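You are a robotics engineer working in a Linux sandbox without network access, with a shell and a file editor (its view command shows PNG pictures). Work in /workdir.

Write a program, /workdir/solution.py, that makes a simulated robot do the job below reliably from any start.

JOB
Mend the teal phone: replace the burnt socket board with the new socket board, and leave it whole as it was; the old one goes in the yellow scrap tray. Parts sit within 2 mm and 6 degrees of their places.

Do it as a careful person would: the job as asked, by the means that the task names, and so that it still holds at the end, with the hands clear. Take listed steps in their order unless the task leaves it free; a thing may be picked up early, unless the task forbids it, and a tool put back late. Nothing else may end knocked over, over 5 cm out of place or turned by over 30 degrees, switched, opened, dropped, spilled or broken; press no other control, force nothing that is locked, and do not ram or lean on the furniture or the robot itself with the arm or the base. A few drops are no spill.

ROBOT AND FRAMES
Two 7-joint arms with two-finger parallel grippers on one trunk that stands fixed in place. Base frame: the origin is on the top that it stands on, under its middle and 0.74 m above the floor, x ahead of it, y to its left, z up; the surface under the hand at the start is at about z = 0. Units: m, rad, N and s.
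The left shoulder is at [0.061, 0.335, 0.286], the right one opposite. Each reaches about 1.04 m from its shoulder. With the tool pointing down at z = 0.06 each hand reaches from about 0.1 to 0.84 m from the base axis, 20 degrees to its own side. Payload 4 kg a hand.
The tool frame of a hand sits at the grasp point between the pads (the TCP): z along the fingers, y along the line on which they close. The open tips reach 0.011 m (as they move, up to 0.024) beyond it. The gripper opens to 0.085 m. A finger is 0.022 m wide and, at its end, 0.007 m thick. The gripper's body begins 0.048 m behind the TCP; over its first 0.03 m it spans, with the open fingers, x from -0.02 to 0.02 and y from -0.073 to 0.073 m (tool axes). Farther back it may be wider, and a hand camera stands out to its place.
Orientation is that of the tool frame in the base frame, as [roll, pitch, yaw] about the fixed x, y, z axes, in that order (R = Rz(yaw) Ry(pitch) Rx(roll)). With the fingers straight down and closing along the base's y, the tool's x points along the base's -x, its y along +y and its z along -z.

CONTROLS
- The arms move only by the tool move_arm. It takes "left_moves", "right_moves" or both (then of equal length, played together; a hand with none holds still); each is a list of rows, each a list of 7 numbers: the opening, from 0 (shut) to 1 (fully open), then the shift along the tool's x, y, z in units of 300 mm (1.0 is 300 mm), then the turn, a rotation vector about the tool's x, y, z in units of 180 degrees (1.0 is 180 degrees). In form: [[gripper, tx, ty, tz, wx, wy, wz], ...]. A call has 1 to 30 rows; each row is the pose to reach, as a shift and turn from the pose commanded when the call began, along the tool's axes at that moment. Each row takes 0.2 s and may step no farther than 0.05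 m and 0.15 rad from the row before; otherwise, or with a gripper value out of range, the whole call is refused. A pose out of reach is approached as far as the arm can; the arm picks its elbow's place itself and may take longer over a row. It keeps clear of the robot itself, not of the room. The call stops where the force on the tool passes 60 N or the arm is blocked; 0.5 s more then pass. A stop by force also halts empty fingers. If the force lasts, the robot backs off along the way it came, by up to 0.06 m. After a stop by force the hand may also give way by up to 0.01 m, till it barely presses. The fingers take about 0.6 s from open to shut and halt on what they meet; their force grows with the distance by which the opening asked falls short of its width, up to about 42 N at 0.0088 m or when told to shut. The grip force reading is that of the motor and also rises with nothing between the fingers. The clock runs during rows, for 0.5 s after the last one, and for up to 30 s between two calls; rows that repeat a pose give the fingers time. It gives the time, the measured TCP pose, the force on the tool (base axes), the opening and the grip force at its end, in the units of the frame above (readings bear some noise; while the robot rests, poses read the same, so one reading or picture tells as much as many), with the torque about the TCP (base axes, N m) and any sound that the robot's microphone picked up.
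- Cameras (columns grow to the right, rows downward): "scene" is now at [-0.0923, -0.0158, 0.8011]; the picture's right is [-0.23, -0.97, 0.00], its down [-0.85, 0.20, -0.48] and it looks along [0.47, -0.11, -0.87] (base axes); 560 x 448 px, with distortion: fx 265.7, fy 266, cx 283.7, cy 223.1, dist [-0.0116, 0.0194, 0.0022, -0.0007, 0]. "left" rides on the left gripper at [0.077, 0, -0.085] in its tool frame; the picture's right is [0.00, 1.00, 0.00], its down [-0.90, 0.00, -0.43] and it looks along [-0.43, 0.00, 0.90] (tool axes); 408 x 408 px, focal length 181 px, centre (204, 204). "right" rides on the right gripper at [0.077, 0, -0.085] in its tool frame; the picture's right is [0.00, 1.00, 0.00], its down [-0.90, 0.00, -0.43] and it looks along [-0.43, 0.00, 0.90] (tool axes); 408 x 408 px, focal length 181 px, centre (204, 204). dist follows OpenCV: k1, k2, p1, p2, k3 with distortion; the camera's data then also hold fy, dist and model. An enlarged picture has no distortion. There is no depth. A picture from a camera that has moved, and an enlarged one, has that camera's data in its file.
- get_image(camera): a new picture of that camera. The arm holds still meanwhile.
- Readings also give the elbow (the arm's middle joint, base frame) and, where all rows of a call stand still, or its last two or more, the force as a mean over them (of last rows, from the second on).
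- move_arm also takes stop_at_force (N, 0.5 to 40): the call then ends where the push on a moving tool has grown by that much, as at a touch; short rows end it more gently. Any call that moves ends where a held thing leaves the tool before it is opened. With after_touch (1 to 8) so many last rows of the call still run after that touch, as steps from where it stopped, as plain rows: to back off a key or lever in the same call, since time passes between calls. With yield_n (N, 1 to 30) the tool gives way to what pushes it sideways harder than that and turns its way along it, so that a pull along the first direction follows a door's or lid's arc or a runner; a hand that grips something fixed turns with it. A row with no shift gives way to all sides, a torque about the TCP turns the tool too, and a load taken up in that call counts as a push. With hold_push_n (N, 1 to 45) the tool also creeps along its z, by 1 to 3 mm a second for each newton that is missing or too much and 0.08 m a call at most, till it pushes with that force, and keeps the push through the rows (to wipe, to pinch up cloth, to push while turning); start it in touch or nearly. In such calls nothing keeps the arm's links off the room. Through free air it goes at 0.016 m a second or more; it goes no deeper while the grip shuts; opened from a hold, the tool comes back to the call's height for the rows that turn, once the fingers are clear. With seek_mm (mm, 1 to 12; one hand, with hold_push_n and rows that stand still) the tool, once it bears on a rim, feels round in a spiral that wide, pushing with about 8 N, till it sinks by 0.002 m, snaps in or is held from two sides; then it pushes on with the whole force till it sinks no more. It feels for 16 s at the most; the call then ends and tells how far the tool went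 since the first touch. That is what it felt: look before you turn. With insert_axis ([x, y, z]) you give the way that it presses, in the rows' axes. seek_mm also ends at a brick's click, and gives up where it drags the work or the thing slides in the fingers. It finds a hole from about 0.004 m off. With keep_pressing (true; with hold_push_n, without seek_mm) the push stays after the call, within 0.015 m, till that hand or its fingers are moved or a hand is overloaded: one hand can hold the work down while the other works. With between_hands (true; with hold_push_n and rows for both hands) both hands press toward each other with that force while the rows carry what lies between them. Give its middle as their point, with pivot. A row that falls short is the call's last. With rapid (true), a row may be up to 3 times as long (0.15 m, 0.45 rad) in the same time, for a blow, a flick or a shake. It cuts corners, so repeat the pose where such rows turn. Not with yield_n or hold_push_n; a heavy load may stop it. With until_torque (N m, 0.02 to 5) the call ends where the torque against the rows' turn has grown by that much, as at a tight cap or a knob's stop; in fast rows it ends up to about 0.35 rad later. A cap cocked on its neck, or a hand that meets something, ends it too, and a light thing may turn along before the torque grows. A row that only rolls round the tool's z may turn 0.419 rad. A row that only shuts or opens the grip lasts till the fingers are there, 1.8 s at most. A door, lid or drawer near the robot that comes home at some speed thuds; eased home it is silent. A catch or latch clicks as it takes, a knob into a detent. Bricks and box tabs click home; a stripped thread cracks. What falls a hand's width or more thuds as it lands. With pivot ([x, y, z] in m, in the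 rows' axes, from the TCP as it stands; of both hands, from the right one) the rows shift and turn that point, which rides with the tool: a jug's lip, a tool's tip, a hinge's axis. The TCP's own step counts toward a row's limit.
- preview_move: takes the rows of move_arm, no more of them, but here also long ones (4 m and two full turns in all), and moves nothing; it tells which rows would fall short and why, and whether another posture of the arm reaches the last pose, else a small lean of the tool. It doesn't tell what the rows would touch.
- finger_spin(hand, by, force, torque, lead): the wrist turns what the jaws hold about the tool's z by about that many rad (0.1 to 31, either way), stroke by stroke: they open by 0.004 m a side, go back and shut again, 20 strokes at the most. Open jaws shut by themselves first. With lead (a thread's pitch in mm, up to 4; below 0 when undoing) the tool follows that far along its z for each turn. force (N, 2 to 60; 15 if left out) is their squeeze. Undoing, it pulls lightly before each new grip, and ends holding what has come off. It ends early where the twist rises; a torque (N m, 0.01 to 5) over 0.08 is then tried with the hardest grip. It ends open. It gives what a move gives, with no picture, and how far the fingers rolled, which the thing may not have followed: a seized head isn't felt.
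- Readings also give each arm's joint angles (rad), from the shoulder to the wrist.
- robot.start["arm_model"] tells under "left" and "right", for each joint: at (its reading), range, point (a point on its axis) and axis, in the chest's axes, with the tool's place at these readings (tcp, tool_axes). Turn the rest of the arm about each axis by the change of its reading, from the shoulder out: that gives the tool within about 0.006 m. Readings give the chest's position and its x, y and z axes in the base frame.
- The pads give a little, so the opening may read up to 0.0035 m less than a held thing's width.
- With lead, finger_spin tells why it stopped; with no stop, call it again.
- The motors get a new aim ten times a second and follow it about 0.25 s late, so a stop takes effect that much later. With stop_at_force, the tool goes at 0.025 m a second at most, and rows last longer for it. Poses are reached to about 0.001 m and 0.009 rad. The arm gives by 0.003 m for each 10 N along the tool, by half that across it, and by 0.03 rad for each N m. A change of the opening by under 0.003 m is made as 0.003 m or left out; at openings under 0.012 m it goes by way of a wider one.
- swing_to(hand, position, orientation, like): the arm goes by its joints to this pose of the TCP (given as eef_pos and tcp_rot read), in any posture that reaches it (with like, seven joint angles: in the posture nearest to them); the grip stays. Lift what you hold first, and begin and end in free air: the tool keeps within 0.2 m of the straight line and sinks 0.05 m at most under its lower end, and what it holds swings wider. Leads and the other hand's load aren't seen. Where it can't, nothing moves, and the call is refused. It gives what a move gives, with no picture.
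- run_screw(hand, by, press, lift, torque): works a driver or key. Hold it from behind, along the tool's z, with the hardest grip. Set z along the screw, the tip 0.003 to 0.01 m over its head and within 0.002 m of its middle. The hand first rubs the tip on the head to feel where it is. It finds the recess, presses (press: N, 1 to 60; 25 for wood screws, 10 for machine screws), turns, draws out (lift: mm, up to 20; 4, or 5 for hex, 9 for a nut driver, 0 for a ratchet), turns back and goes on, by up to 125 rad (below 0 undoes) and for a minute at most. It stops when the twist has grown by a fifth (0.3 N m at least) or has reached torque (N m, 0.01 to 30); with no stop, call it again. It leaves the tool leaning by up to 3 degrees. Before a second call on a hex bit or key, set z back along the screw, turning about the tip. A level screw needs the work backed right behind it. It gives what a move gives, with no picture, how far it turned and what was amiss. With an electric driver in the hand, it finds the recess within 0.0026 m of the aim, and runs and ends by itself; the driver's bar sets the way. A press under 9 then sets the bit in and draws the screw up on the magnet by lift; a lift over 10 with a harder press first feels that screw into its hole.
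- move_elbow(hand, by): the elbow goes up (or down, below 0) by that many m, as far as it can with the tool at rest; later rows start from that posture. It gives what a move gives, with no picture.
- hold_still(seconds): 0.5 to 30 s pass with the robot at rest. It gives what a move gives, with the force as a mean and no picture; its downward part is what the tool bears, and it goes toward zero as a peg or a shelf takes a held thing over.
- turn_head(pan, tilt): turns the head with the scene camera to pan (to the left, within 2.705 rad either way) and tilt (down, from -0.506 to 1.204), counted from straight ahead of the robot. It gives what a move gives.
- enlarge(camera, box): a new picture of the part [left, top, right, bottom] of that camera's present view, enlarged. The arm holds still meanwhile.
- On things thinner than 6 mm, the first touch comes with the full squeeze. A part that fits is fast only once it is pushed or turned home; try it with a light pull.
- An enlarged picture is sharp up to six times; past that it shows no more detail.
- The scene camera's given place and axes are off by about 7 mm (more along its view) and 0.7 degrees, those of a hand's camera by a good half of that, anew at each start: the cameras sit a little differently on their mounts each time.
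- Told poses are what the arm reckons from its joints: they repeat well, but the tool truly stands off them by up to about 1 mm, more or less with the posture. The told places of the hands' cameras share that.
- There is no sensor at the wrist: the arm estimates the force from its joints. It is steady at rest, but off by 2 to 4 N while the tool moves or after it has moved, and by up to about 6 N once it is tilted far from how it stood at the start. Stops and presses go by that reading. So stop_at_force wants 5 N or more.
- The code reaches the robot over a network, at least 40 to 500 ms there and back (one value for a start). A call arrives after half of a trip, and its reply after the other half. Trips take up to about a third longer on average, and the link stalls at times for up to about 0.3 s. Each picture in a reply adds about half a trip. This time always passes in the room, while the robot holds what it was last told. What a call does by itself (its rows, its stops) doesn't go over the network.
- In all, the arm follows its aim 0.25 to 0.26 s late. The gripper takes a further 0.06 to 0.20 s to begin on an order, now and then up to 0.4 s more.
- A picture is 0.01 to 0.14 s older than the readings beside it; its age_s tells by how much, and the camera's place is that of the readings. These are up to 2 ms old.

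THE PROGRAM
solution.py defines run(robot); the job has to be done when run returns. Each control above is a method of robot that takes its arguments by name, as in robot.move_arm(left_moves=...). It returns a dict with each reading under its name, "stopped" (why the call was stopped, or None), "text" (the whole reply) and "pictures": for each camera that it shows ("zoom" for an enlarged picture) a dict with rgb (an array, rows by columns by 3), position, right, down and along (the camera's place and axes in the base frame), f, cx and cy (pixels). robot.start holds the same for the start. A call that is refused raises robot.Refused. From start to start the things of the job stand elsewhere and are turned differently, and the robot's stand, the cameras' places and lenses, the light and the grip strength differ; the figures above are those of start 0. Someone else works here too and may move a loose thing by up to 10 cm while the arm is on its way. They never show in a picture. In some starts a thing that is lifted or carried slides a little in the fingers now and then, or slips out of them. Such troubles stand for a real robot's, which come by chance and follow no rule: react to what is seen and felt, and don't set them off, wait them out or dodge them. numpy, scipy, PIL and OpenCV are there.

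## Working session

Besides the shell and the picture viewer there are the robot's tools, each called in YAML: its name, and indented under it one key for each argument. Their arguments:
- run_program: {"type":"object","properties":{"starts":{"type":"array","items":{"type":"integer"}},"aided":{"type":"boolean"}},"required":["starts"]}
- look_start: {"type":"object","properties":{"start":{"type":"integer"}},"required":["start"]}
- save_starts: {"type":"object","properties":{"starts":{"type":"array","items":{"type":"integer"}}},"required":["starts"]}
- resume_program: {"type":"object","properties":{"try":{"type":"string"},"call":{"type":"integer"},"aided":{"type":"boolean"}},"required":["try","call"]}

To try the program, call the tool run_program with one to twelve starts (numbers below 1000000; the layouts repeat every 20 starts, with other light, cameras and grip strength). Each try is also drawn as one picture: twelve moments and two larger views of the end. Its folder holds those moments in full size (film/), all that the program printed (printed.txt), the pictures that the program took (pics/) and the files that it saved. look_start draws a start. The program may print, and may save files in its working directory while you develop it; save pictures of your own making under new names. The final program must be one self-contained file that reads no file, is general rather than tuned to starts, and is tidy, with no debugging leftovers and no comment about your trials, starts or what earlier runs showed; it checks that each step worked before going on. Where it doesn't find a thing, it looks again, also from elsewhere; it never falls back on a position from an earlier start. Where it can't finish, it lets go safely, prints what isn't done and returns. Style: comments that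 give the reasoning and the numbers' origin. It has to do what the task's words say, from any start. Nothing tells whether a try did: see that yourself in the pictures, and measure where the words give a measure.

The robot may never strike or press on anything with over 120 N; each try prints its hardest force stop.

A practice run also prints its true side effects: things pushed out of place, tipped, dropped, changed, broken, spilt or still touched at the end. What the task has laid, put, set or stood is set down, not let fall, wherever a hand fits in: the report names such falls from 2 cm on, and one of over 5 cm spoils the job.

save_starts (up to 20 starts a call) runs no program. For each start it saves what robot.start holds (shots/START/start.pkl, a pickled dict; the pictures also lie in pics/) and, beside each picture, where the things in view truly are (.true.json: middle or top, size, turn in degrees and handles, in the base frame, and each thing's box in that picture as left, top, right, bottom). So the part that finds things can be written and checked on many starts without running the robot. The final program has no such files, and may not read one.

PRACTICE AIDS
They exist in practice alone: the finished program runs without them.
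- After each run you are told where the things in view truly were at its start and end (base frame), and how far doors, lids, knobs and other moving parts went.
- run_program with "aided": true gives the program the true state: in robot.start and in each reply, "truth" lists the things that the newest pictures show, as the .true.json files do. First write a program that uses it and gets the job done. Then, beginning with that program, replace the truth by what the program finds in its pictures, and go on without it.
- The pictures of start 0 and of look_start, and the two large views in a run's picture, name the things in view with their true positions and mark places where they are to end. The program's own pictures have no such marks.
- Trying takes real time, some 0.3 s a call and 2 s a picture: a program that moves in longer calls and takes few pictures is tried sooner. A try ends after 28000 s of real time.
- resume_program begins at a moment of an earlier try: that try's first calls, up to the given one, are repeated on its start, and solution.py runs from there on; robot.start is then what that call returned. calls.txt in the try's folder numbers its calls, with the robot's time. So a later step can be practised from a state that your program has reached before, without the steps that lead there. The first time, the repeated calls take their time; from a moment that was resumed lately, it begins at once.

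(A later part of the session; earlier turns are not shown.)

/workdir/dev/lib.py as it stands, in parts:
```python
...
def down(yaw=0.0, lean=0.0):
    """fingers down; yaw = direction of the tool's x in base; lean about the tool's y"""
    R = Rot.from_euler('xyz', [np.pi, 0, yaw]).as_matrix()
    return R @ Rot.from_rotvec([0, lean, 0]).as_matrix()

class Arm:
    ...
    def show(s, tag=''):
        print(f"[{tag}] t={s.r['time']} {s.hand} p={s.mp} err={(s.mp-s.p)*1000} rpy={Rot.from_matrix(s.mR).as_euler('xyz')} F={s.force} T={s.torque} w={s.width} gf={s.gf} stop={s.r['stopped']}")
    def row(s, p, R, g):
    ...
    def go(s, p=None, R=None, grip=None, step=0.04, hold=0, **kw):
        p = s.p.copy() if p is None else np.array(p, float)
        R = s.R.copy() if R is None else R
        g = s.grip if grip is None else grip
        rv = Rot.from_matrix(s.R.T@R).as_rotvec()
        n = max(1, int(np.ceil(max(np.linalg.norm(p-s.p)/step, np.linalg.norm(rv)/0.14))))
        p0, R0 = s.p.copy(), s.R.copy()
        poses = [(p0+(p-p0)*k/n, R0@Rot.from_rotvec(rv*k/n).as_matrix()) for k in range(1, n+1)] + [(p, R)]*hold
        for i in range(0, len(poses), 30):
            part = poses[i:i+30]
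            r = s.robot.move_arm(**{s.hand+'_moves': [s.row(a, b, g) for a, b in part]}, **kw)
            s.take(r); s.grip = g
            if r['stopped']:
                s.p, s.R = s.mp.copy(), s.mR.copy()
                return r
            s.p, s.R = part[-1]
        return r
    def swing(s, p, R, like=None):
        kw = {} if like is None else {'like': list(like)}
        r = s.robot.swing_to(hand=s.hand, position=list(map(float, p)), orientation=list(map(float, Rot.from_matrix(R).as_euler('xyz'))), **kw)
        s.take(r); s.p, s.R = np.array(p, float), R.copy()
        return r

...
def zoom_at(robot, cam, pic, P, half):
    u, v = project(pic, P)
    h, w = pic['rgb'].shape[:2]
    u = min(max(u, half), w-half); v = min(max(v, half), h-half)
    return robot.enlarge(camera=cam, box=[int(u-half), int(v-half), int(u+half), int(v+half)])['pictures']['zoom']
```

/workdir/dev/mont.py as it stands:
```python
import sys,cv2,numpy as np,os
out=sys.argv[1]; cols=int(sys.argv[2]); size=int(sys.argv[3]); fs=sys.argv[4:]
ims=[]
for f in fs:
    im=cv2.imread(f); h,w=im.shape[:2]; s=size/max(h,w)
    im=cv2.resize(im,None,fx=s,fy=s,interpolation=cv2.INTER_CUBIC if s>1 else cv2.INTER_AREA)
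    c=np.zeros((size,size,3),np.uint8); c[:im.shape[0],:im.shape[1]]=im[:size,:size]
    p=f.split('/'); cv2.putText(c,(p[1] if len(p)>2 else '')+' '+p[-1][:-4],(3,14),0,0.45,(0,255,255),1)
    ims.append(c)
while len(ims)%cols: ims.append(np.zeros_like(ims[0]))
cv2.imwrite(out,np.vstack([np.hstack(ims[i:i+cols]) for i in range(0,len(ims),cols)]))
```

View /workdir/pics/m.png

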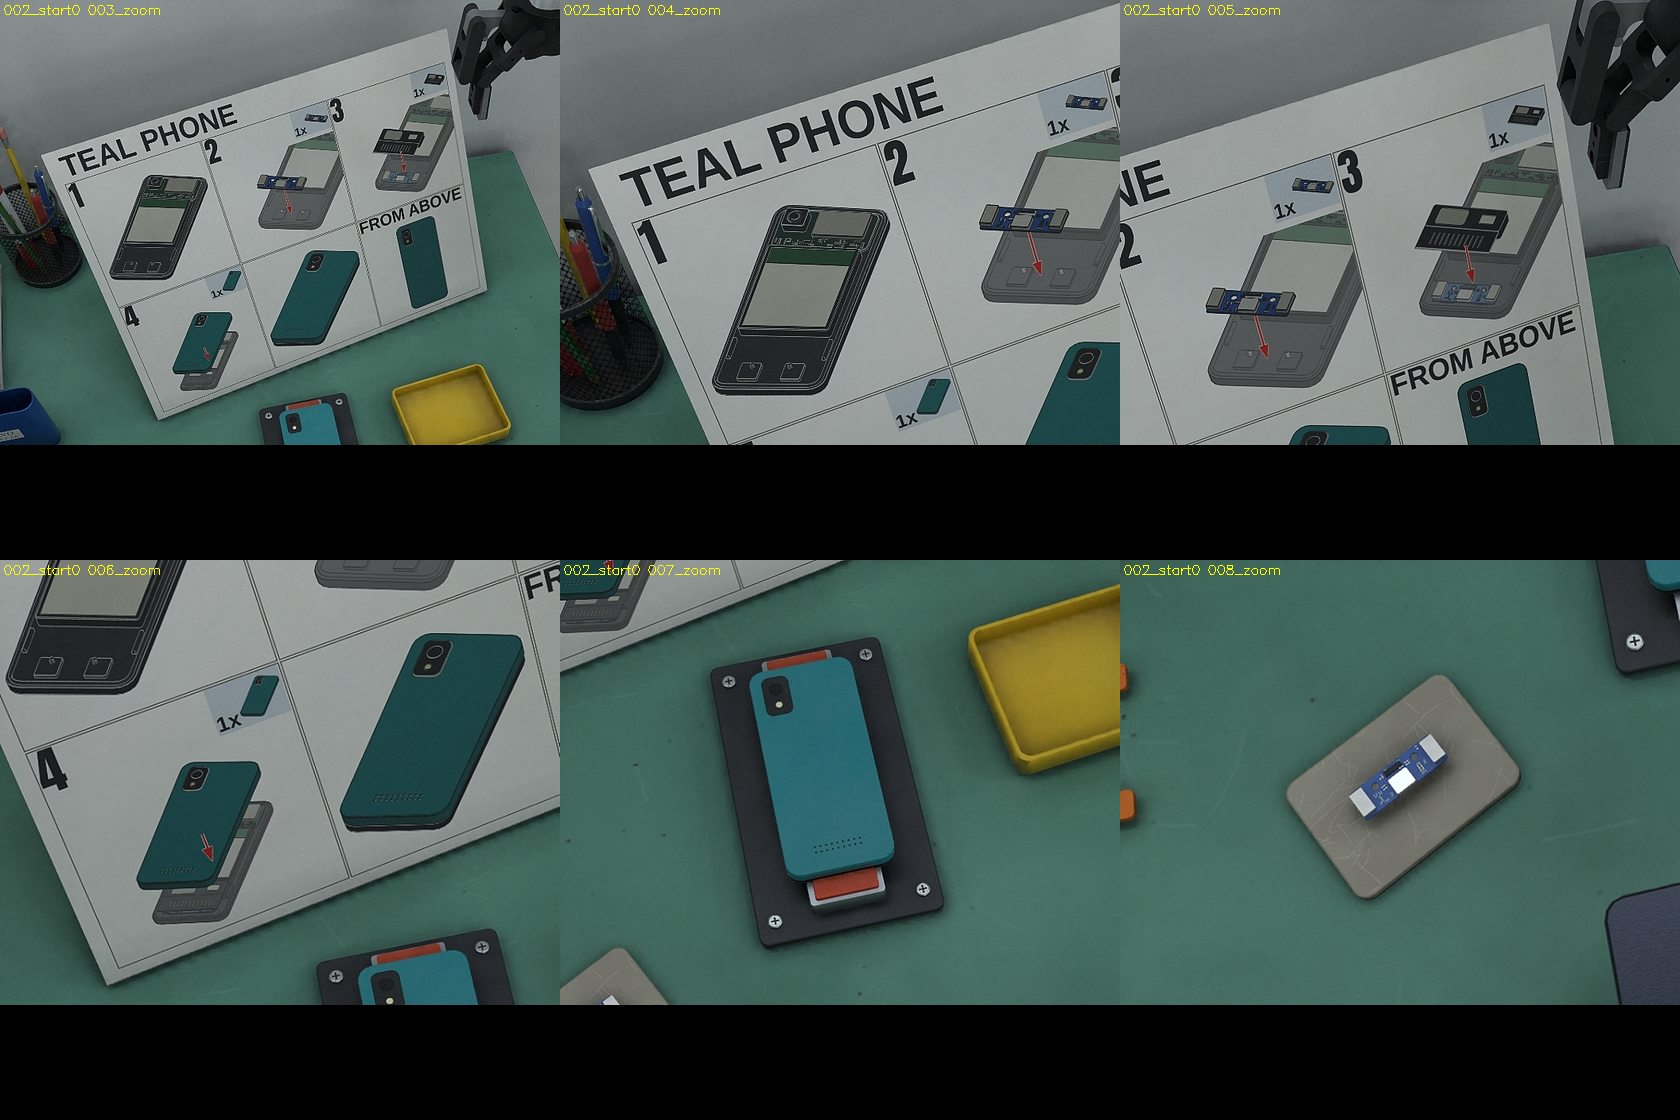

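View /workdir/pics/m2.png

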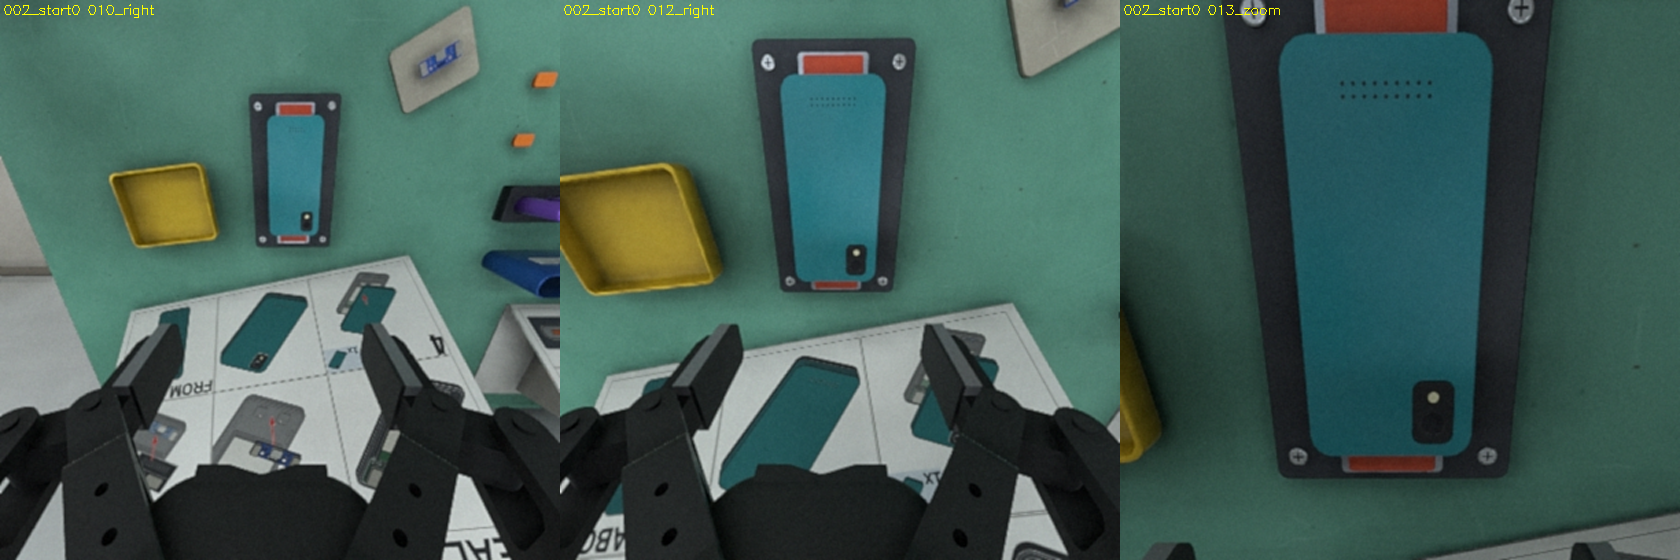

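```bash
cd /workdir; cat >> dev/lib.py <<'EOF'

CAM_P = np.array([0.077, 0, -0.085]); CAM_A = np.array([-0.43, 0, 0.903])
def look_pose(P, R, dist):
    """TCP position at which the hand camera has P on its axis at dist"""
    return np.asarray(P) - R@CAM_A*dist - R@CAM_P
def snap(robot, hand):
    return robot.get_image(camera=hand)['pictures'][hand]
EOF
cat > dev/t2.py <<'EOF'
def run(robot):
    L, Rr = Arm(robot,'left'), Arm(robot,'right')
    r = L.go([0.35,0.35,0.33])
    # leaflet
    R = down(np.pi, -0.35)
    print(R)
    Rr.go([0.38,-0.09,0.27], R); Rr.show()
    pic = snap(robot,'right')
    for b in ([110,170,200,260],[180,170,270,260],[250,170,340,260]):
        robot.enlarge(camera='right', box=b)
    Rr.go([0.30,-0.09,0.27], down(np.pi))
    # phone from near end, low
    R = down(np.pi, -0.6)
    Rr.go([0.26,-0.04,0.12], R); Rr.show()
    pic = snap(robot,'right')
    zoom_at(robot,'right',pic,[0.215,-0.04,0.03],50)
    Rr.go([0.28,-0.04,0.2], down(np.pi))
    # phone from the right side
    R = down(-np.pi/2, -0.6)
    Rr.go([0.27,-0.06,0.15], down(-np.pi/2)); Rr.show()
    Rr.go([0.27,-0.09,0.08], R); Rr.show()
    pic = snap(robot,'right')
    zoom_at(robot,'right',pic,[0.23,-0.06,0.03],50)
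    zoom_at(robot,'right',pic,[0.31,-0.06,0.03],50)
    Rr.go([0.3,-0.25,0.25], down(np.pi)); Rr.show()
    # new board
    R = down(np.radians(180+27))
    L.go([0.25,0.13,0.2], R); L.show()
    L.go([0.19,0.115,0.08], R); L.show()
    pic = snap(robot,'left')
    zoom_at(robot,'left',pic,[0.163,0.103,0.015],40)
    robot.enlarge(camera='scene', box=[195,255,255,315])
EOF
cat dev/lib.py dev/t2.py > solution.py
```

```text
(no output)
```

run_program:
  starts: [0]
  aided: true

```text
start 0: the program ran to its end; ended at 23 s after 22 calls; force stops 0; side effects: none; picture: runs/003_start0/film.png
truly, at the start (base frame, m): new socket board middle [0.163, 0.103, 0.015], turned -63.0 degrees; teal phone back middle [0.274, -0.04, 0.031], turned -90.0 degrees; yellow scrap tray top [0.305, -0.197, 0.004], turned -84.0 degrees; pencil middle [0.599, 0.236, 0.089], turned -9.0 degrees; pen middle [0.613, 0.208, 0.075], turned 49.0 degrees; leaflet middle [0.512, -0.064, 0.133], turned -78.0 degrees; blue metal sleeve middle [0.381, 0.285, 0.043], turned -90.0 degrees; pen middle [0.639, 0.204, 0.075], turned 111.0 degrees; purple round cell middle [0.304, 0.241, 0.037], turned -90.0 degrees; marker pen middle [0.627, 0.247, 0.072], turned 37.0 degrees; pencil middle [0.662, 0.225, 0.089], turned 170.0 degrees; pen middle [0.649, 0.252, 0.075], turned -132.0 degrees; purple round cell middle [0.304, 0.273, 0.037], turned -90.0 degrees; pot of pens middle [0.63, 0.231, 0.049], turned -70.0 degrees; purple round cell middle [0.304, 0.305, 0.037], turned -90.0 degrees; yellow scrap tray middle [0.305, -0.197, 0.011], turned -84.0 degrees
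truly, at the end (base frame, m): new socket board middle [0.163, 0.103, 0.015], turned -63.0 degrees; teal phone back middle [0.274, -0.04, 0.031], turned -90.0 degrees; yellow scrap tray top [0.305, -0.197, 0.004], turned -84.0 degrees; small parts board middle [0.163, 0.103, 0.007], turned -63.0 degrees; orange dust cap middle [0.179, 0.22, 0.005], turned -90.0 degrees; orange dust cap middle [0.234, 0.22, 0.005], turned -90.0 degrees; purple round cell middle [0.304, 0.241, 0.037], turned -90.0 degrees; purple round cell middle [0.304, 0.273, 0.037], turned -90.0 degrees; grey top cap middle [0.179, 0.325, 0.004], turned -90.0 degrees; white cell spacer middle [0.234, 0.325, 0.011], turned -90.0 degrees; purple round cell middle [0.304, 0.305, 0.037], turned -90.0 degrees; black cell holder middle [0.304, 0.305, 0.008], turned -90.0 degrees; purple round cell middle [0.304, 0.337, 0.037], turned -90.0 degrees; blue metal sleeve middle [0.381, 0.285, 0.043], turned -90.0 degrees; yellow scrap tray middle [0.305, -0.197, 0.011], turned -84.0 degrees; purple round cell middle [0.304, 0.369, 0.037], turned -90.0 degrees
[[-0.9394  0.      0.3429]
 [ 0.      1.      0.    ]
 [-0.3429  0.     -0.9394]]
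[] t=5.5 right p=[ 0.3793 -0.0897  0.27  ] err=[-0.7  0.3  0. ] rpy=[-3.14   0.349  3.138] F=[ 0.7  0.3 -2. ] T=[ 0.06 -0.03 -0.03] w=0.0851 gf=0.1 stop=None
[] t=9.2 right p=[ 0.2607 -0.0402  0.1199] err=[ 0.7 -0.2 -0.1] rpy=[-3.14  0.6   3.14] F=[ 1.1 -0.1 -0.6] T=[0.2  0.13 0.08] w=0.0851 gf=0.1 stop=None
[] t=14.2 right p=[ 0.2703 -0.0603  0.15  ] err=[ 0.3 -0.3  0. ] rpy=[ 3.138  0.002 -1.567] F=[-0.8  0.8 -2.1] T=[-0.12 -0.08  0.08] w=0.0851 gf=0.1 stop=None
[] t=15.8 right p=[ 0.2709 -0.0875  0.0845] err=[0.9 2.5 4.5] rpy=[ 3.137  0.56  -1.567] F=[-1.   1.4 -1.1] T=[-0.06 -0.15  0.15] w=0.0851 gf=0.0 stop=None
[] t=19.1 right p=[ 0.3023 -0.2404  0.2611] err=[ 2.3  9.6 11.1] rpy=[-3.105 -0.005 -3.14 ] F=[ 0.3  2.1 -2.1] T=[-0.25  0.05 -0.06] w=0.0851 gf=0.1 stop=None
[] t=21.4 left p=[0.2491 0.1301 0.1997] err=[-0.9  0.1 -0.3] rpy=[ 3.138  0.005 -2.669] F=[0.7 0.3 0.4] T=[-0.02  0.11 -0.13] w=0.0851 gf=0.1 stop=None
[] t=22.8 left p=[0.1892 0.1151 0.0803] err=[-0.8  0.1  0.3] rpy=[ 3.138  0.005 -2.669] F=[1.3 0.4 0.4] T=[-0.03  0.03 -0.07] w=0.0851 gf=0.1 stop=None
```

```bash
cd /workdir; python3 dev/mont.py pics/m.png 4 420 $(ls runs/003_start0/pics/*.png | grep -v 000_)
```

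```text
(no output)
```

View /workdir/pics/m.png

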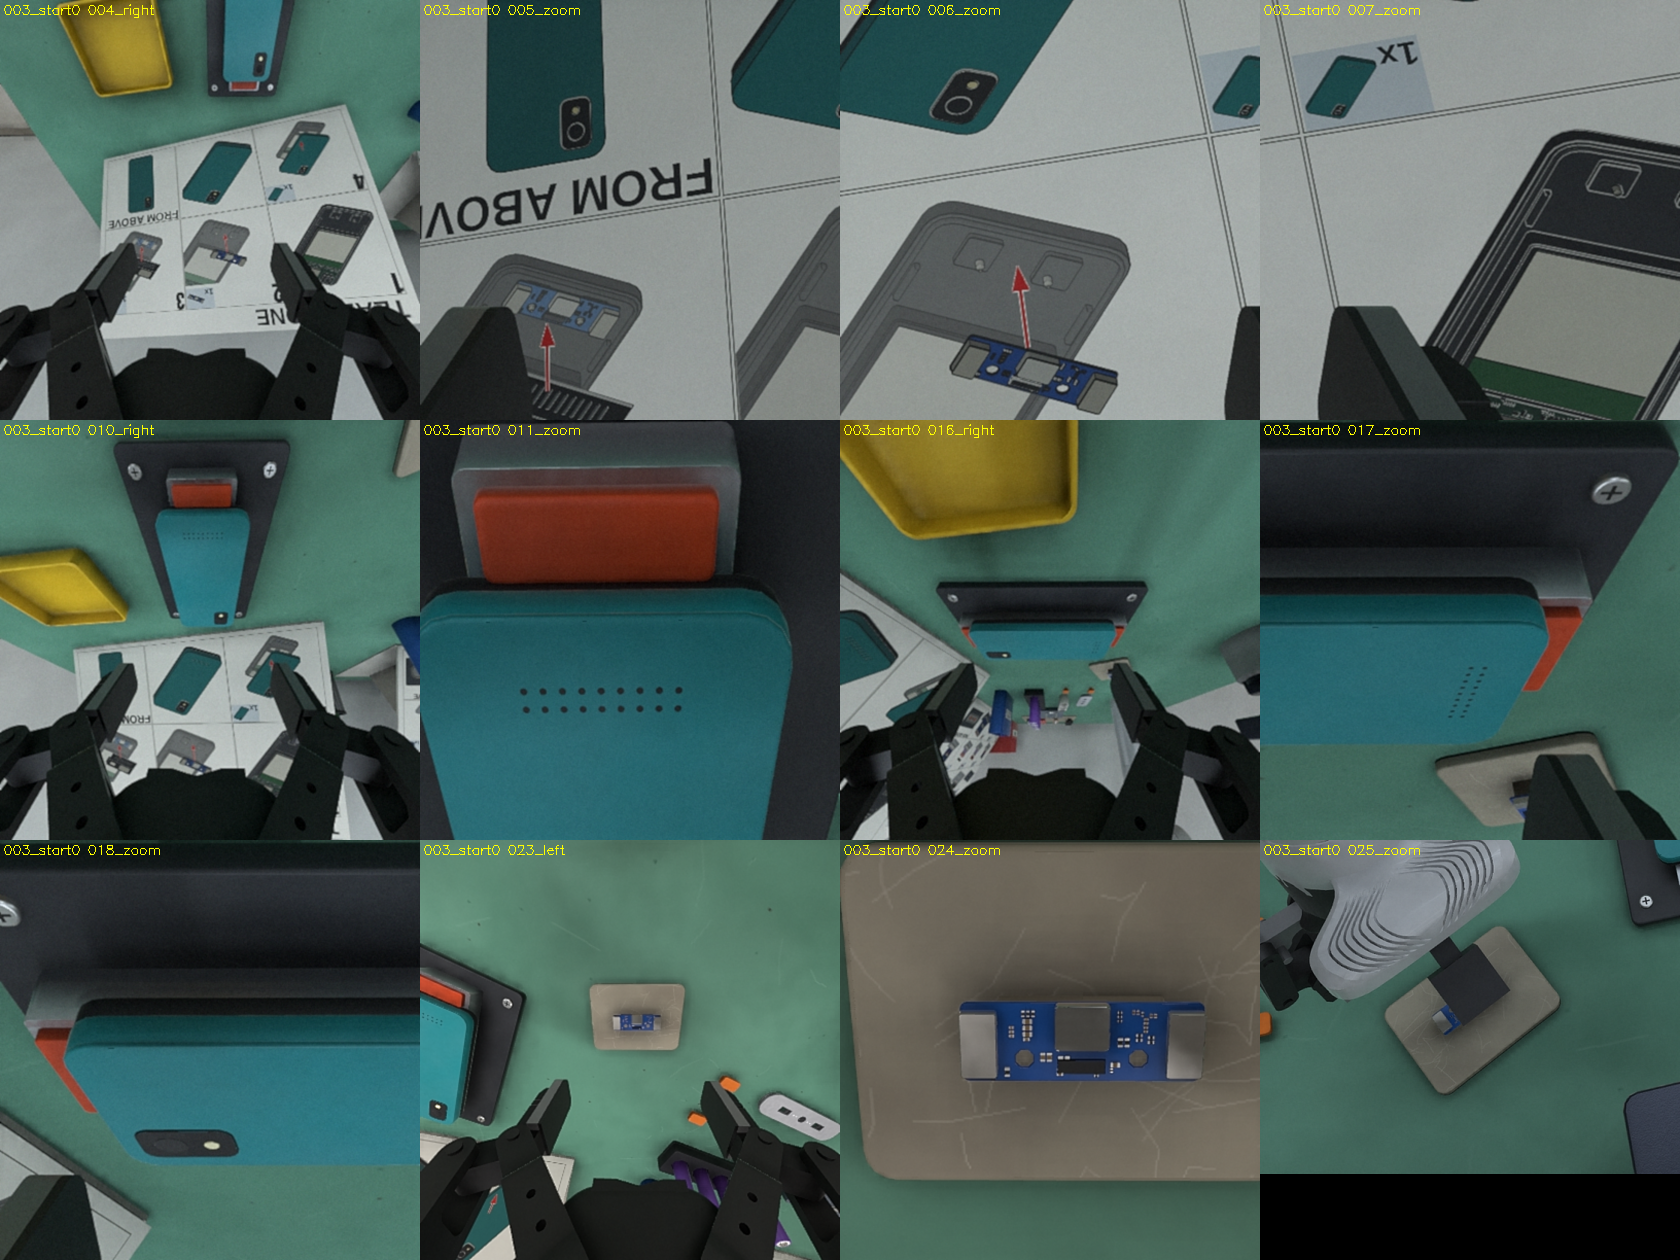

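```bash
cd /workdir; cat >> dev/lib.py <<'EOF'
def truth(r, keys=('socket','phone','speaker','tray','parts')):
    for t in r.get('truth', []):
        if any(k in t['name'] for k in keys) and 'centre' in t:
            print('   truth', {k:v for k,v in t.items() if k!='box'})
EOF
cat > dev/t3.py <<'EOF'
def run(robot):
    L, A = Arm(robot,'left'), Arm(robot,'right')
    r = L.go([0.35,0.35,0.33])
    A.go([0.25,-0.15,0.2], down(np.pi))
    A.go([0.19,-0.17,0.04]); A.show()
    for w in (0.085,0.07,0.058,0.04,0.028,0.014,0.0):
        A.go([0.19,-0.17,0.03], grip=w/0.085, hold=4); A.show('free')
        r = A.go([0.19,-0.17,0.0], step=0.002, stop_at_force=6); A.show('touch')
        if w==0.085: print(r['text'])
        A.go([0.19,-0.17,0.03])
EOF
cat dev/lib.py dev/t3.py > solution.py
```

```text
(no output)
```

run_program:
  starts: [0]
  aided: true

```text
start 0: the program ran to its end; ended at 51 s after 24 calls; force stops 0; side effects: none; picture: runs/004_start0/film.png
truly, at the start (base frame, m): new socket board middle [0.163, 0.103, 0.015], turned -63.0 degrees; teal phone back middle [0.274, -0.04, 0.031], turned -90.0 degrees; yellow scrap tray top [0.305, -0.197, 0.004], turned -84.0 degrees; pencil middle [0.599, 0.236, 0.089], turned -9.0 degrees; pen middle [0.613, 0.208, 0.075], turned 49.0 degrees; leaflet middle [0.512, -0.064, 0.133], turned -78.0 degrees; blue metal sleeve middle [0.381, 0.285, 0.043], turned -90.0 degrees; pen middle [0.639, 0.204, 0.075], turned 111.0 degrees; purple round cell middle [0.304, 0.241, 0.037], turned -90.0 degrees; marker pen middle [0.627, 0.247, 0.072], turned 37.0 degrees; pencil middle [0.662, 0.225, 0.089], turned 170.0 degrees; pen middle [0.649, 0.252, 0.075], turned -132.0 degrees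; purple round cell middle [0.304, 0.273, 0.037], turned -90.0 degrees; pot of pens middle [0.63, 0.231, 0.049], turned -70.0 degrees; purple round cell middle [0.304, 0.305, 0.037], turned -90.0 degrees; yellow scrap tray middle [0.305, -0.197, 0.011], turned -84.0 degrees
truly, at the end (base frame, m): new socket board middle [0.163, 0.103, 0.015], turned -63.0 degrees; teal phone back middle [0.274, -0.04, 0.031], turned -90.0 degrees; yellow scrap tray top [0.305, -0.197, 0.004], turned -84.0 degrees; yellow scrap tray middle [0.305, -0.197, 0.011], turned -84.0 degrees; small parts board middle [0.163, 0.103, 0.007], turned -63.0 degrees; blue metal sleeve middle [0.381, 0.285, 0.043], turned -90.0 degrees; purple round cell middle [0.304, 0.337, 0.037], turned -90.0 degrees; purple round cell middle [0.304, 0.369, 0.037], turned -90.0 degrees; purple round cell middle [0.304, 0.305, 0.037], turned -90.0 degrees; purple round cell middle [0.304, 0.273, 0.037], turned -90.0 degrees; leaflet middle [0.512, -0.064, 0.133], turned -78.0 degrees; purple round cell middle [0.304, 0.241, 0.037], turned -90.0 degrees; black cell holder middle [0.304, 0.305, 0.008], turned -90.0 degrees; white cell spacer middle [0.234, 0.325, 0.011], turned -90.0 degrees; leaflet middle [0.548, 0.5, 0.133], turned -90.0 degrees; pencil middle [0.599, 0.236, 0.089], turned -9.0 degrees
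 [-0.1, 0.2, 0.09]
right_grip_width: 0.0851
right_gripper_force: 0.1
right_joint angles: [-0.01, 1.068, -1.497, 2.531, 1.311, 1.124, 0.702]
right_elbow: [0.426, -0.3449, 0.494]
right hand out of reach, approached as far as the arm can: row 3 (row 3: joint 4 at its end (1 is at the shoulder); short by 0.004 m and 0.0 rad)
right joints allow a turn about the tool's z of: [4.189, -2.443]
chest position: [0.0001, -0.0001, 0.2858]
chest axes: [[1.0, 0.0, 0.0], [0.0, 1.0, 0.0], [0.0, 0.0, 1.0]]
head pan, tilt: [-0.229, 1.065]
[free] t=15.5 right p=[ 0.2033 -0.1638  0.0853] err=[13.3  6.2 55.3] rpy=[-3.136  -0.005   3.1412] F=[ 1.4 -0.4 -2.2] T=[ 0.21  0.24 -0.06] w=0.07 gf=0.0 stop=None
[touch] t=19.0 right p=[ 0.2034 -0.1642  0.0551] err=[13.4  5.8 55.1] rpy=[-3.135  -0.005   3.1412] F=[-0.1  2.1 -1.1] T=[-0.16 -0.01  0.04] w=0.07 gf=0.0 stop=None
[free] t=21.7 right p=[ 0.2032 -0.1641  0.0853] err=[13.2  5.9 55.3] rpy=[-3.134 -0.005  3.141] F=[-0.7  1.9 -3.3] T=[-0.25 -0.1  -0.05] w=0.0581 gf=0.1 stop=None
[touch] t=25.3 right p=[ 0.203  -0.1643  0.0553] err=[13.   5.7 55.3] rpy=[-3.134 -0.005  3.141] F=[-0.6  1.3 -0.6] T=[-0.11 -0.08  0.03] w=0.0581 gf=0.1 stop=None
[free] t=28.0 right p=[ 0.2029 -0.1646  0.0847] err=[12.9  5.4 54.7] rpy=[-3.136  -0.004  -3.1412] F=[-1.   1.5 -2.5] T=[-0.14 -0.27 -0.09] w=0.0399 gf=0.1 stop=None
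[touch] t=31.5 right p=[ 0.2033 -0.1644  0.055 ] err=[13.3  5.6 55. ] rpy=[-3.135 -0.005 -3.141] F=[-1.6  1.8 -0.4] T=[-0.2  -0.22  0.07] w=0.0399 gf=0.1 stop=None
[free] t=34.0 right p=[ 0.203  -0.1642  0.0849] err=[13.   5.8 54.9] rpy=[-3.136  -0.004  -3.1412] F=[ 0.3 -0.2 -1.6] T=[ 0.04 -0.04 -0.05] w=0.028 gf=0.2 stop=None
[touch] t=37.6 right p=[ 0.2032 -0.1642  0.0553] err=[13.2  5.8 55.3] rpy=[-3.134 -0.005 -3.141] F=[-0.3  3.  -0.7] T=[-0.45 -0.04  0.09] w=0.028 gf=0.1 stop=None
[free] t=40.3 right p=[ 0.2028 -0.1644  0.085 ] err=[12.8  5.6 55. ] rpy=[-3.137  -0.004  -3.1412] F=[ 0.4  3.  -1.6] T=[-0.37  0.07 -0.08] w=0.014 gf=0.1 stop=None
[touch] t=43.9 right p=[ 0.2034 -0.1642  0.055 ] err=[13.4  5.8 55. ] rpy=[-3.137  -0.004  -3.1412] F=[-0.7  1.1 -1.4] T=[-0.15 -0.14  0.07] w=0.014 gf=0.0 stop=None
[free] t=46.5 right p=[ 0.2029 -0.1644  0.085 ] err=[12.9  5.6 55. ] rpy=[-3.137  -0.004  -3.1412] F=[-0.6  1.6 -1.8] T=[-0.19 -0.04  0.02] w=0.0 gf=31.3 stop=None
[touch] t=50.0 right p=[ 0.2029 -0.1643  0.0552] err=[12.9  5.7 55.2] rpy=[-3.137  -0.004  -3.1412] F=[-0.4  0.9 -1.7] T=[-0.09 -0.1   0.06] w=0.0 gf=32.2 stop=None
```

```bash
cd /workdir; python3 - <<'EOF'
s=open('dev/lib.py').read()
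s=s.replace("""            if r['stopped']:
                s.p""","""            short = [l for l in r['text'].split('\\n') if 'out of reach' in l or 'short' in l]
            if short: print('   SHORT', short)
            if r['stopped'] or short:
                s.p""")
s=s.replace("""    def swing(s""","""    def extra(s):
        for l in s.r['text'].split('\\n'):
            if not l.startswith(('left_','right_','chest','head pan','time')): print('   |', l)
    def swing(s""")
open('dev/lib.py','w').write(s)
EOF
cat > dev/t3.py <<'EOF'
def run(robot):
    L, A = Arm(robot,'left'), Arm(robot,'right')
    r = L.go([0.35,0.40,0.33])
    A.go([0.30,-0.05,0.2], down(np.pi))
    A.go([0.30,0.1,0.15], down(np.pi))
    P=np.array([0.30,0.10,0.0])
    for w in (0.085,0.07,0.058,0.04,0.028,0.014,0.0):
        A.go(P+[0,0,0.03], grip=w/0.085, hold=4); A.show('free')
        r = A.go(P, step=0.002, stop_at_force=6); A.show('touch')
        if w==0.085: A.extra()
        A.go(P+[0,0,0.03])
EOF
cat dev/lib.py dev/t3.py > solution.py
```

```text
(no output)
```

run_program:
  starts: [0]
  aided: true

```text
start 0: the program ran to its end; ended at 41 s after 24 calls; force stops 0; side effects: none; picture: runs/005_start0/film.png
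truly, at the start (base frame, m): new socket board middle [0.163, 0.103, 0.015], turned -63.0 degrees; teal phone back middle [0.274, -0.04, 0.031], turned -90.0 degrees; yellow scrap tray top [0.305, -0.197, 0.004], turned -84.0 degrees; pencil middle [0.599, 0.236, 0.089], turned -9.0 degrees; pen middle [0.613, 0.208, 0.075], turned 49.0 degrees; leaflet middle [0.512, -0.064, 0.133], turned -78.0 degrees; blue metal sleeve middle [0.381, 0.285, 0.043], turned -90.0 degrees; pen middle [0.639, 0.204, 0.075], turned 111.0 degrees; purple round cell middle [0.304, 0.241, 0.037], turned -90.0 degrees; marker pen middle [0.627, 0.247, 0.072], turned 37.0 degrees; pencil middle [0.662, 0.225, 0.089], turned 170.0 degrees; pen middle [0.649, 0.252, 0.075], turned -132.0 degrees; purple round cell middle [0.304, 0.273, 0.037], turned -90.0 degrees; pot of pens middle [0.63, 0.231, 0.049], turned -70.0 degrees; purple round cell middle [0.304, 0.305, 0.037], turned -90.0 degrees; yellow scrap tray middle [0.305, -0.197, 0.011], turned -84.0 degrees
truly, at the end (base frame, m): new socket board middle [0.163, 0.103, 0.015], turned -63.0 degrees; teal phone back middle [0.274, -0.04, 0.031], turned -90.0 degrees; yellow scrap tray top [0.305, -0.197, 0.004], turned -84.0 degrees; orange dust cap middle [0.234, 0.22, 0.005], turned -90.0 degrees; small parts board middle [0.163, 0.103, 0.007], turned -63.0 degrees; purple round cell middle [0.304, 0.241, 0.037], turned -90.0 degrees; orange dust cap middle [0.179, 0.22, 0.005], turned -90.0 degrees; purple round cell middle [0.304, 0.273, 0.037], turned -90.0 degrees; blue metal sleeve middle [0.381, 0.285, 0.043], turned -90.0 degrees; purple round cell middle [0.304, 0.305, 0.037], turned -90.0 degrees; black cell holder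 middle [0.304, 0.305, 0.008], turned -90.0 degrees; white cell spacer middle [0.234, 0.325, 0.011], turned -90.0 degrees; purple round cell middle [0.304, 0.337, 0.037], turned -90.0 degrees; grey top cap middle [0.179, 0.325, 0.004], turned -90.0 degrees; leaflet middle [0.512, -0.064, 0.133], turned -78.0 degrees; purple round cell middle [0.304, 0.369, 0.037], turned -90.0 degrees
ht hand): the force on the tool changed by as much as was asked; the commanded pose now lies on the row's line, as far along as the tool got
[free] t=21.5 right p=[0.2997 0.1001 0.0301] err=[-0.3  0.1  0.1] rpy=[ 3.14  0.   -3.14] F=[-0.7  2.6 -3.7] T=[-0.3  -0.14 -0.07] w=0.0584 gf=0.1 stop=None
[touch] t=23.6 right p=[0.3004 0.1003 0.0188] err=[0. 0. 0.] rpy=[ 3.141  0.    -3.14 ] F=[ 0.8  2.1 -1.1] T=[-0.34  0.16  0.04] w=0.0584 gf=0.4 stop=stopped in row 8 (right hand): the force on the tool changed by as much as was asked; the commanded pose now lies on the row's line, as far along as the tool got
[free] t=26.1 right p=[0.2993 0.1001 0.0305] err=[-0.7  0.1  0.5] rpy=[ 3.14  0.   -3.14] F=[ 0.1  2.4 -3.3] T=[-0.32  0.02 -0.16] w=0.0403 gf=0.0 stop=None
[touch] t=28.0 right p=[0.2995 0.0996 0.0218] err=[0. 0. 0.] rpy=[ 3.141  0.    -3.14 ] F=[ 0.2  2.2 -0.5] T=[-0.38  0.11  0.06] w=0.0403 gf=0.1 stop=stopped in row 6 (right hand): the force on the tool changed by as much as was asked; the commanded pose now lies on the row's line, as far along as the tool got
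[free] t=30.5 right p=[0.2994 0.1006 0.0307] err=[-0.6  0.6  0.7] rpy=[ 3.14  0.   -3.14] F=[ 0.4  2.4 -2.6] T=[-0.29 -0.05 -0.07] w=0.0283 gf=0.0 stop=None
[touch] t=32.1 right p=[0.2998 0.1    0.0233] err=[0. 0. 0.] rpy=[ 3.14  -0.002 -3.14 ] F=[-0.4  2.  -0.1] T=[-0.26  0.08  0.18] w=0.0283 gf=0.1 stop=stopped in row 5 (right hand): the force on the tool changed by as much as was asked; the commanded pose now lies on the row's line, as far along as the tool got
[free] t=34.9 right p=[0.3    0.1    0.0298] err=[ 0.   0.  -0.2] rpy=[ 3.138   0.     -3.1412] F=[-0.8  2.1 -2.6] T=[-0.23 -0.09  0.03] w=0.0143 gf=0.0 stop=None
[touch] t=36.4 right p=[0.3006 0.1001 0.0238] err=[0. 0. 0.] rpy=[ 3.14   -0.002  -3.1412] F=[-0.9  1.5 -0.6] T=[-0.19 -0.19  0.11] w=0.0143 gf=0.4 stop=stopped in row 5 (right hand): the force on the tool changed by as much as was asked; the commanded pose now lies on the row's line, as far along as the tool got
[free] t=39.0 right p=[0.2992 0.1003 0.03  ] err=[-0.8  0.3  0. ] rpy=[ 3.138   0.     -3.1412] F=[-0.7  2.1 -2.8] T=[-0.16 -0.1   0.03] w=0.0 gf=31.5 stop=None
[touch] t=40.6 right p=[0.2995 0.0999 0.0236] err=[0. 0. 0.] rpy=[ 3.138   0.     -3.1412] F=[-0.8  1.7 -1.2] T=[-0.28 -0.13  0.1 ] w=0.0 gf=31.5 stop=stopped in row 5 (right hand): the force on the tool changed by as much as was asked; the commanded pose now lies on the row's line, as far along as the tool got
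```

```bash
cd /workdir; head -12 runs/005_start0/printed.txt | cut -c1-200; python3 - <<'EOF'
s=open('dev/lib.py').read()
s=s.replace("stop={s.r['stopped']}","stop={(s.r['stopped'] or '')[:50]}")
open('dev/lib.py','w').write(s)
EOF
cat > dev/t4.py <<'EOF'
def run(robot):
    L, A = Arm(robot,'left'), Arm(robot,'right')
    r = L.go([0.35,0.40,0.33])
    A.go([0.30,-0.05,0.2], down(np.pi), grip=0.07/0.085)
    P=np.array([0.274,-0.04,0.048])
    A.go(P+[0,0,0.02]); A.show('above')
    A.go(P, step=0.005); A.show('at')
    A.go(grip=0.045/0.085); A.show('grip'); A.extra()
    pic = snap(robot,'right')
    for k in range(8):
        A.go(A.p+[0,0,0.002]); A.show('pull'); A.extra()
    A.go(A.p+[0,0,0.06]); A.show('up')
    pic = robot.get_image(camera='right'); truth(pic)
    Q=np.array([0.30,0.10,0.021])
    A.go(Q+[0,0,0.08]); A.go(Q+[0,0,0.01])
    A.go(Q-[0,0,0.005], step=0.002, stop_at_force=6); A.show('down'); A.extra()
    A.go(grip=0.07/0.085); A.show('open'); A.extra()
    A.go(Q+[0,0,0.08], grip=1)
    A.go([0.28,-0.04,0.12])
    r = robot.get_image(camera='right'); truth(r); pic=r['pictures']['right']
    A.go([0.245,-0.04,0.07])
    r = robot.get_image(camera='right'); truth(r); pic=r['pictures']['right']
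    zoom_at(robot,'right',pic,[0.23,-0.04,0.03],55)
EOF
cat dev/lib.py dev/t4.py > solution.py
```

```text
[free] t=10.4 right p=[0.3001 0.1007 0.0295] err=[ 0.1  0.7 -0.5] rpy=[ 3.141  0.    -3.14 ] F=[-0.4  1.4 -1.2] T=[-0.14 -0.04  0.13] w=0.0851 gf=0.1 stop=None
[touch] t=13.5 right p=[0.3003 0.1002 0.0103] err=[0. 0. 0.] rpy=[ 3.141  0.    -3.14 ] F=[ 0.   1.1 -0.3] T=[-0.15  0.05  0.09] w=0.0851 gf=0.1 stop=stopped in row 13 (right hand): the force on the t
   | right joints allow a turn about the tool's z of: [5.934, -1.92]
   | stopped in row 13 (right hand): the force on the tool changed by as much as was asked; the commanded pose now lies on the row's line, as far along as the tool got
[free] t=16.5 right p=[0.3004 0.1001 0.0302] err=[0.4 0.1 0.2] rpy=[ 3.141  0.    -3.14 ] F=[-0.4 -0.1 -3.6] T=[ 0.05 -0.06 -0.02] w=0.0703 gf=0.0 stop=None
[touch] t=19.0 right p=[0.3004 0.0998 0.0159] err=[0. 0. 0.] rpy=[ 3.141  0.    -3.14 ] F=[-1.1  2.  -1.6] T=[-0.24 -0.17 -0.04] w=0.0703 gf=0.2 stop=stopped in row 10 (right hand): the force on the t
[free] t=21.5 right p=[0.2997 0.1001 0.0301] err=[-0.3  0.1  0.1] rpy=[ 3.14  0.   -3.14] F=[-0.7  2.6 -3.7] T=[-0.3  -0.14 -0.07] w=0.0584 gf=0.1 stop=None
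[touch] t=23.6 right p=[0.3004 0.1003 0.0188] err=[0. 0. 0.] rpy=[ 3.141  0.    -3.14 ] F=[ 0.8  2.1 -1.1] T=[-0.34  0.16  0.04] w=0.0584 gf=0.4 stop=stopped in row 8 (right hand): the force on the to
[free] t=26.1 right p=[0.2993 0.1001 0.0305] err=[-0.7  0.1  0.5] rpy=[ 3.14  0.   -3.14] F=[ 0.1  2.4 -3.3] T=[-0.32  0.02 -0.16] w=0.0403 gf=0.0 stop=None
[touch] t=28.0 right p=[0.2995 0.0996 0.0218] err=[0. 0. 0.] rpy=[ 3.141  0.    -3.14 ] F=[ 0.2  2.2 -0.5] T=[-0.38  0.11  0.06] w=0.0403 gf=0.1 stop=stopped in row 6 (right hand): the force on the to
[free] t=30.5 right p=[0.2994 0.1006 0.0307] err=[-0.6  0.6  0.7] rpy=[ 3.14  0.   -3.14] F=[ 0.4  2.4 -2.6] T=[-0.29 -0.05 -0.07] w=0.0283 gf=0.0 stop=None
[touch] t=32.1 right p=[0.2998 0.1    0.0233] err=[0. 0. 0.] rpy=[ 3.14  -0.002 -3.14 ] F=[-0.4  2.  -0.1] T=[-0.26  0.08  0.18] w=0.0283 gf=0.1 stop=stopped in row 5 (right hand): the force on the to
```

run_program:
  starts: [0]
  aided: true

```text
start 0: the program ran to its end; ended at 28 s after 26 calls; force stops 0; side effects: none; picture: runs/006_start0/film.png
truly, at the start (base frame, m): new socket board middle [0.163, 0.103, 0.015], turned -63.0 degrees; teal phone back middle [0.274, -0.04, 0.031], turned -90.0 degrees; yellow scrap tray top [0.305, -0.197, 0.004], turned -84.0 degrees; pencil middle [0.599, 0.236, 0.089], turned -9.0 degrees; pen middle [0.613, 0.208, 0.075], turned 49.0 degrees; leaflet middle [0.512, -0.064, 0.133], turned -78.0 degrees; blue metal sleeve middle [0.381, 0.285, 0.043], turned -90.0 degrees; pen middle [0.639, 0.204, 0.075], turned 111.0 degrees; purple round cell middle [0.304, 0.241, 0.037], turned -90.0 degrees; marker pen middle [0.627, 0.247, 0.072], turned 37.0 degrees; pencil middle [0.662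, 0.225, 0.089], turned 170.0 degrees; pen middle [0.649, 0.252, 0.075], turned -132.0 degrees; purple round cell middle [0.304, 0.273, 0.037], turned -90.0 degrees; pot of pens middle [0.63, 0.231, 0.049], turned -70.0 degrees; purple round cell middle [0.304, 0.305, 0.037], turned -90.0 degrees; yellow scrap tray middle [0.305, -0.197, 0.011], turned -84.0 degrees
truly, at the end (base frame, m): new socket board middle [0.163, 0.103, 0.015], turned -63.0 degrees; loudspeaker module middle [0.232, -0.04, 0.03], turned -90.0 degrees; teal phone back middle [0.3, 0.099, 0.004], turned -90.0 degrees; burnt socket board middle [0.223, -0.04, 0.03], turned -90.0 degrees; yellow scrap tray top [0.305, -0.197, 0.004], turned -84.0 degrees; small parts board middle [0.163, 0.103, 0.007], turned -63.0 degrees; yellow scrap tray middle [0.305, -0.197, 0.011], turned -84.0 degrees; leaflet middle [0.512, -0.064, 0.133], turned -78.0 degrees; orange dust cap middle [0.234, 0.22, 0.005], turned -90.0 degrees; orange dust cap middle [0.179, 0.22, 0.005], turned -90.0 degrees; purple round cell middle [0.304, 0.241, 0.037], turned -90.0 degrees; purple round cell middle [0.304, 0.369, 0.037], turned -90.0 degrees; purple round cell middle [0.304, 0.337, 0.037], turned -90.0 degrees; blue metal sleeve middle [0.381, 0.285, 0.043], turned -90.0 degrees; purple round cell middle [0.304, 0.305, 0.037], turned -90.0 degrees; purple round cell middle [0.304, 0.273, 0.037], turned -90.0 degrees
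small parts board', 'centre': [0.163, 0.103, 0.007], 'size': [0.08, 0.06, 0.013], 'yaw': -63.0, 'tilt': 0, 'foot_top_z': [0.0, 0.013]}
[down] t=22.4 right p=[0.3001 0.1001 0.0206] err=[0. 0. 0.] rpy=[ 3.141 -0.002 -3.14 ] F=[-0.4  1.  -1.4] T=[-0.19 -0.1   0.09] w=0.0581 gf=42.0 stop=stopped in row 8 (right hand): the force on the to
   | right joints allow a turn about the tool's z of: [5.934, -1.92]
   | stopped in row 8 (right hand): the force on the tool changed by as much as was asked; the commanded pose now lies on the row's line, as far along as the tool got
[open] t=24.1 right p=[0.2999 0.1001 0.0196] err=[-0.2  0.  -1. ] rpy=[ 3.141 -0.002 -3.14 ] F=[ 0.3  1.8 -2.2] T=[-0.25  0.09 -0.04] w=0.07 gf=0.0 stop=
   | right joints allow a turn about the tool's z of: [5.934, -1.92]
   truth {'name': 'new socket board', 'centre': [0.163, 0.103, 0.015], 'size': [0.04, 0.014, 0.003], 'yaw': -63.0, 'tilt': 0, 'foot_top_z': [0.013, 0.016]}
   truth {'name': 'loudspeaker module', 'centre': [0.232, -0.04, 0.03], 'size': [0.046, 0.03, 0.006], 'yaw': -90.0, 'tilt': 0, 'foot_top_z': [0.027, 0.033]}
   truth {'name': 'teal phone back', 'centre': [0.3, 0.099, 0.004], 'size': [0.058, 0.124, 0.008], 'yaw': -90.0, 'tilt': 0, 'foot_top_z': [0.0, 0.008]}
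   truth {'name': 'yellow scrap tray', 'centre': [0.305, -0.197, 0.011], 'size': [0.11, 0.09, 0.022], 'yaw': -84.0, 'tilt': 0, 'foot_top_z': [0.0, 0.022]}
   truth {'name': 'small parts board', 'centre': [0.163, 0.103, 0.007], 'size': [0.08, 0.06, 0.013], 'yaw': -63.0, 'tilt': 0, 'foot_top_z': [0.0, 0.013]}
   truth {'name': 'new socket board', 'centre': [0.163, 0.103, 0.015], 'size': [0.04, 0.014, 0.003], 'yaw': -63.0, 'tilt': 0, 'foot_top_z': [0.013, 0.016]}
   truth {'name': 'loudspeaker module', 'centre': [0.232, -0.04, 0.03], 'size': [0.046, 0.03, 0.006], 'yaw': -90.0, 'tilt': 0, 'foot_top_z': [0.027, 0.033]}
   truth {'name': 'teal phone back', 'centre': [0.3, 0.099, 0.004], 'size': [0.058, 0.124, 0.008], 'yaw': -90.0, 'tilt': 0, 'foot_top_z': [0.0, 0.008]}
   truth {'name': 'burnt socket board', 'centre': [0.223, -0.04, 0.03], 'size': [0.04, 0.014, 0.003], 'yaw': -90.0, 'tilt': 0, 'foot_top_z': [0.029, 0.032]}
   truth {'name': 'small parts board', 'centre': [0.163, 0.103, 0.007], 'size': [0.08, 0.06, 0.013], 'yaw': -63.0, 'tilt': 0, 'foot_top_z': [0.0, 0.013]}
   truth {'name': 'yellow scrap tray', 'centre': [0.305, -0.197, 0.011], 'size': [0.11, 0.09, 0.022], 'yaw': -84.0, 'tilt': 0, 'foot_top_z': [0.0, 0.022]}
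```

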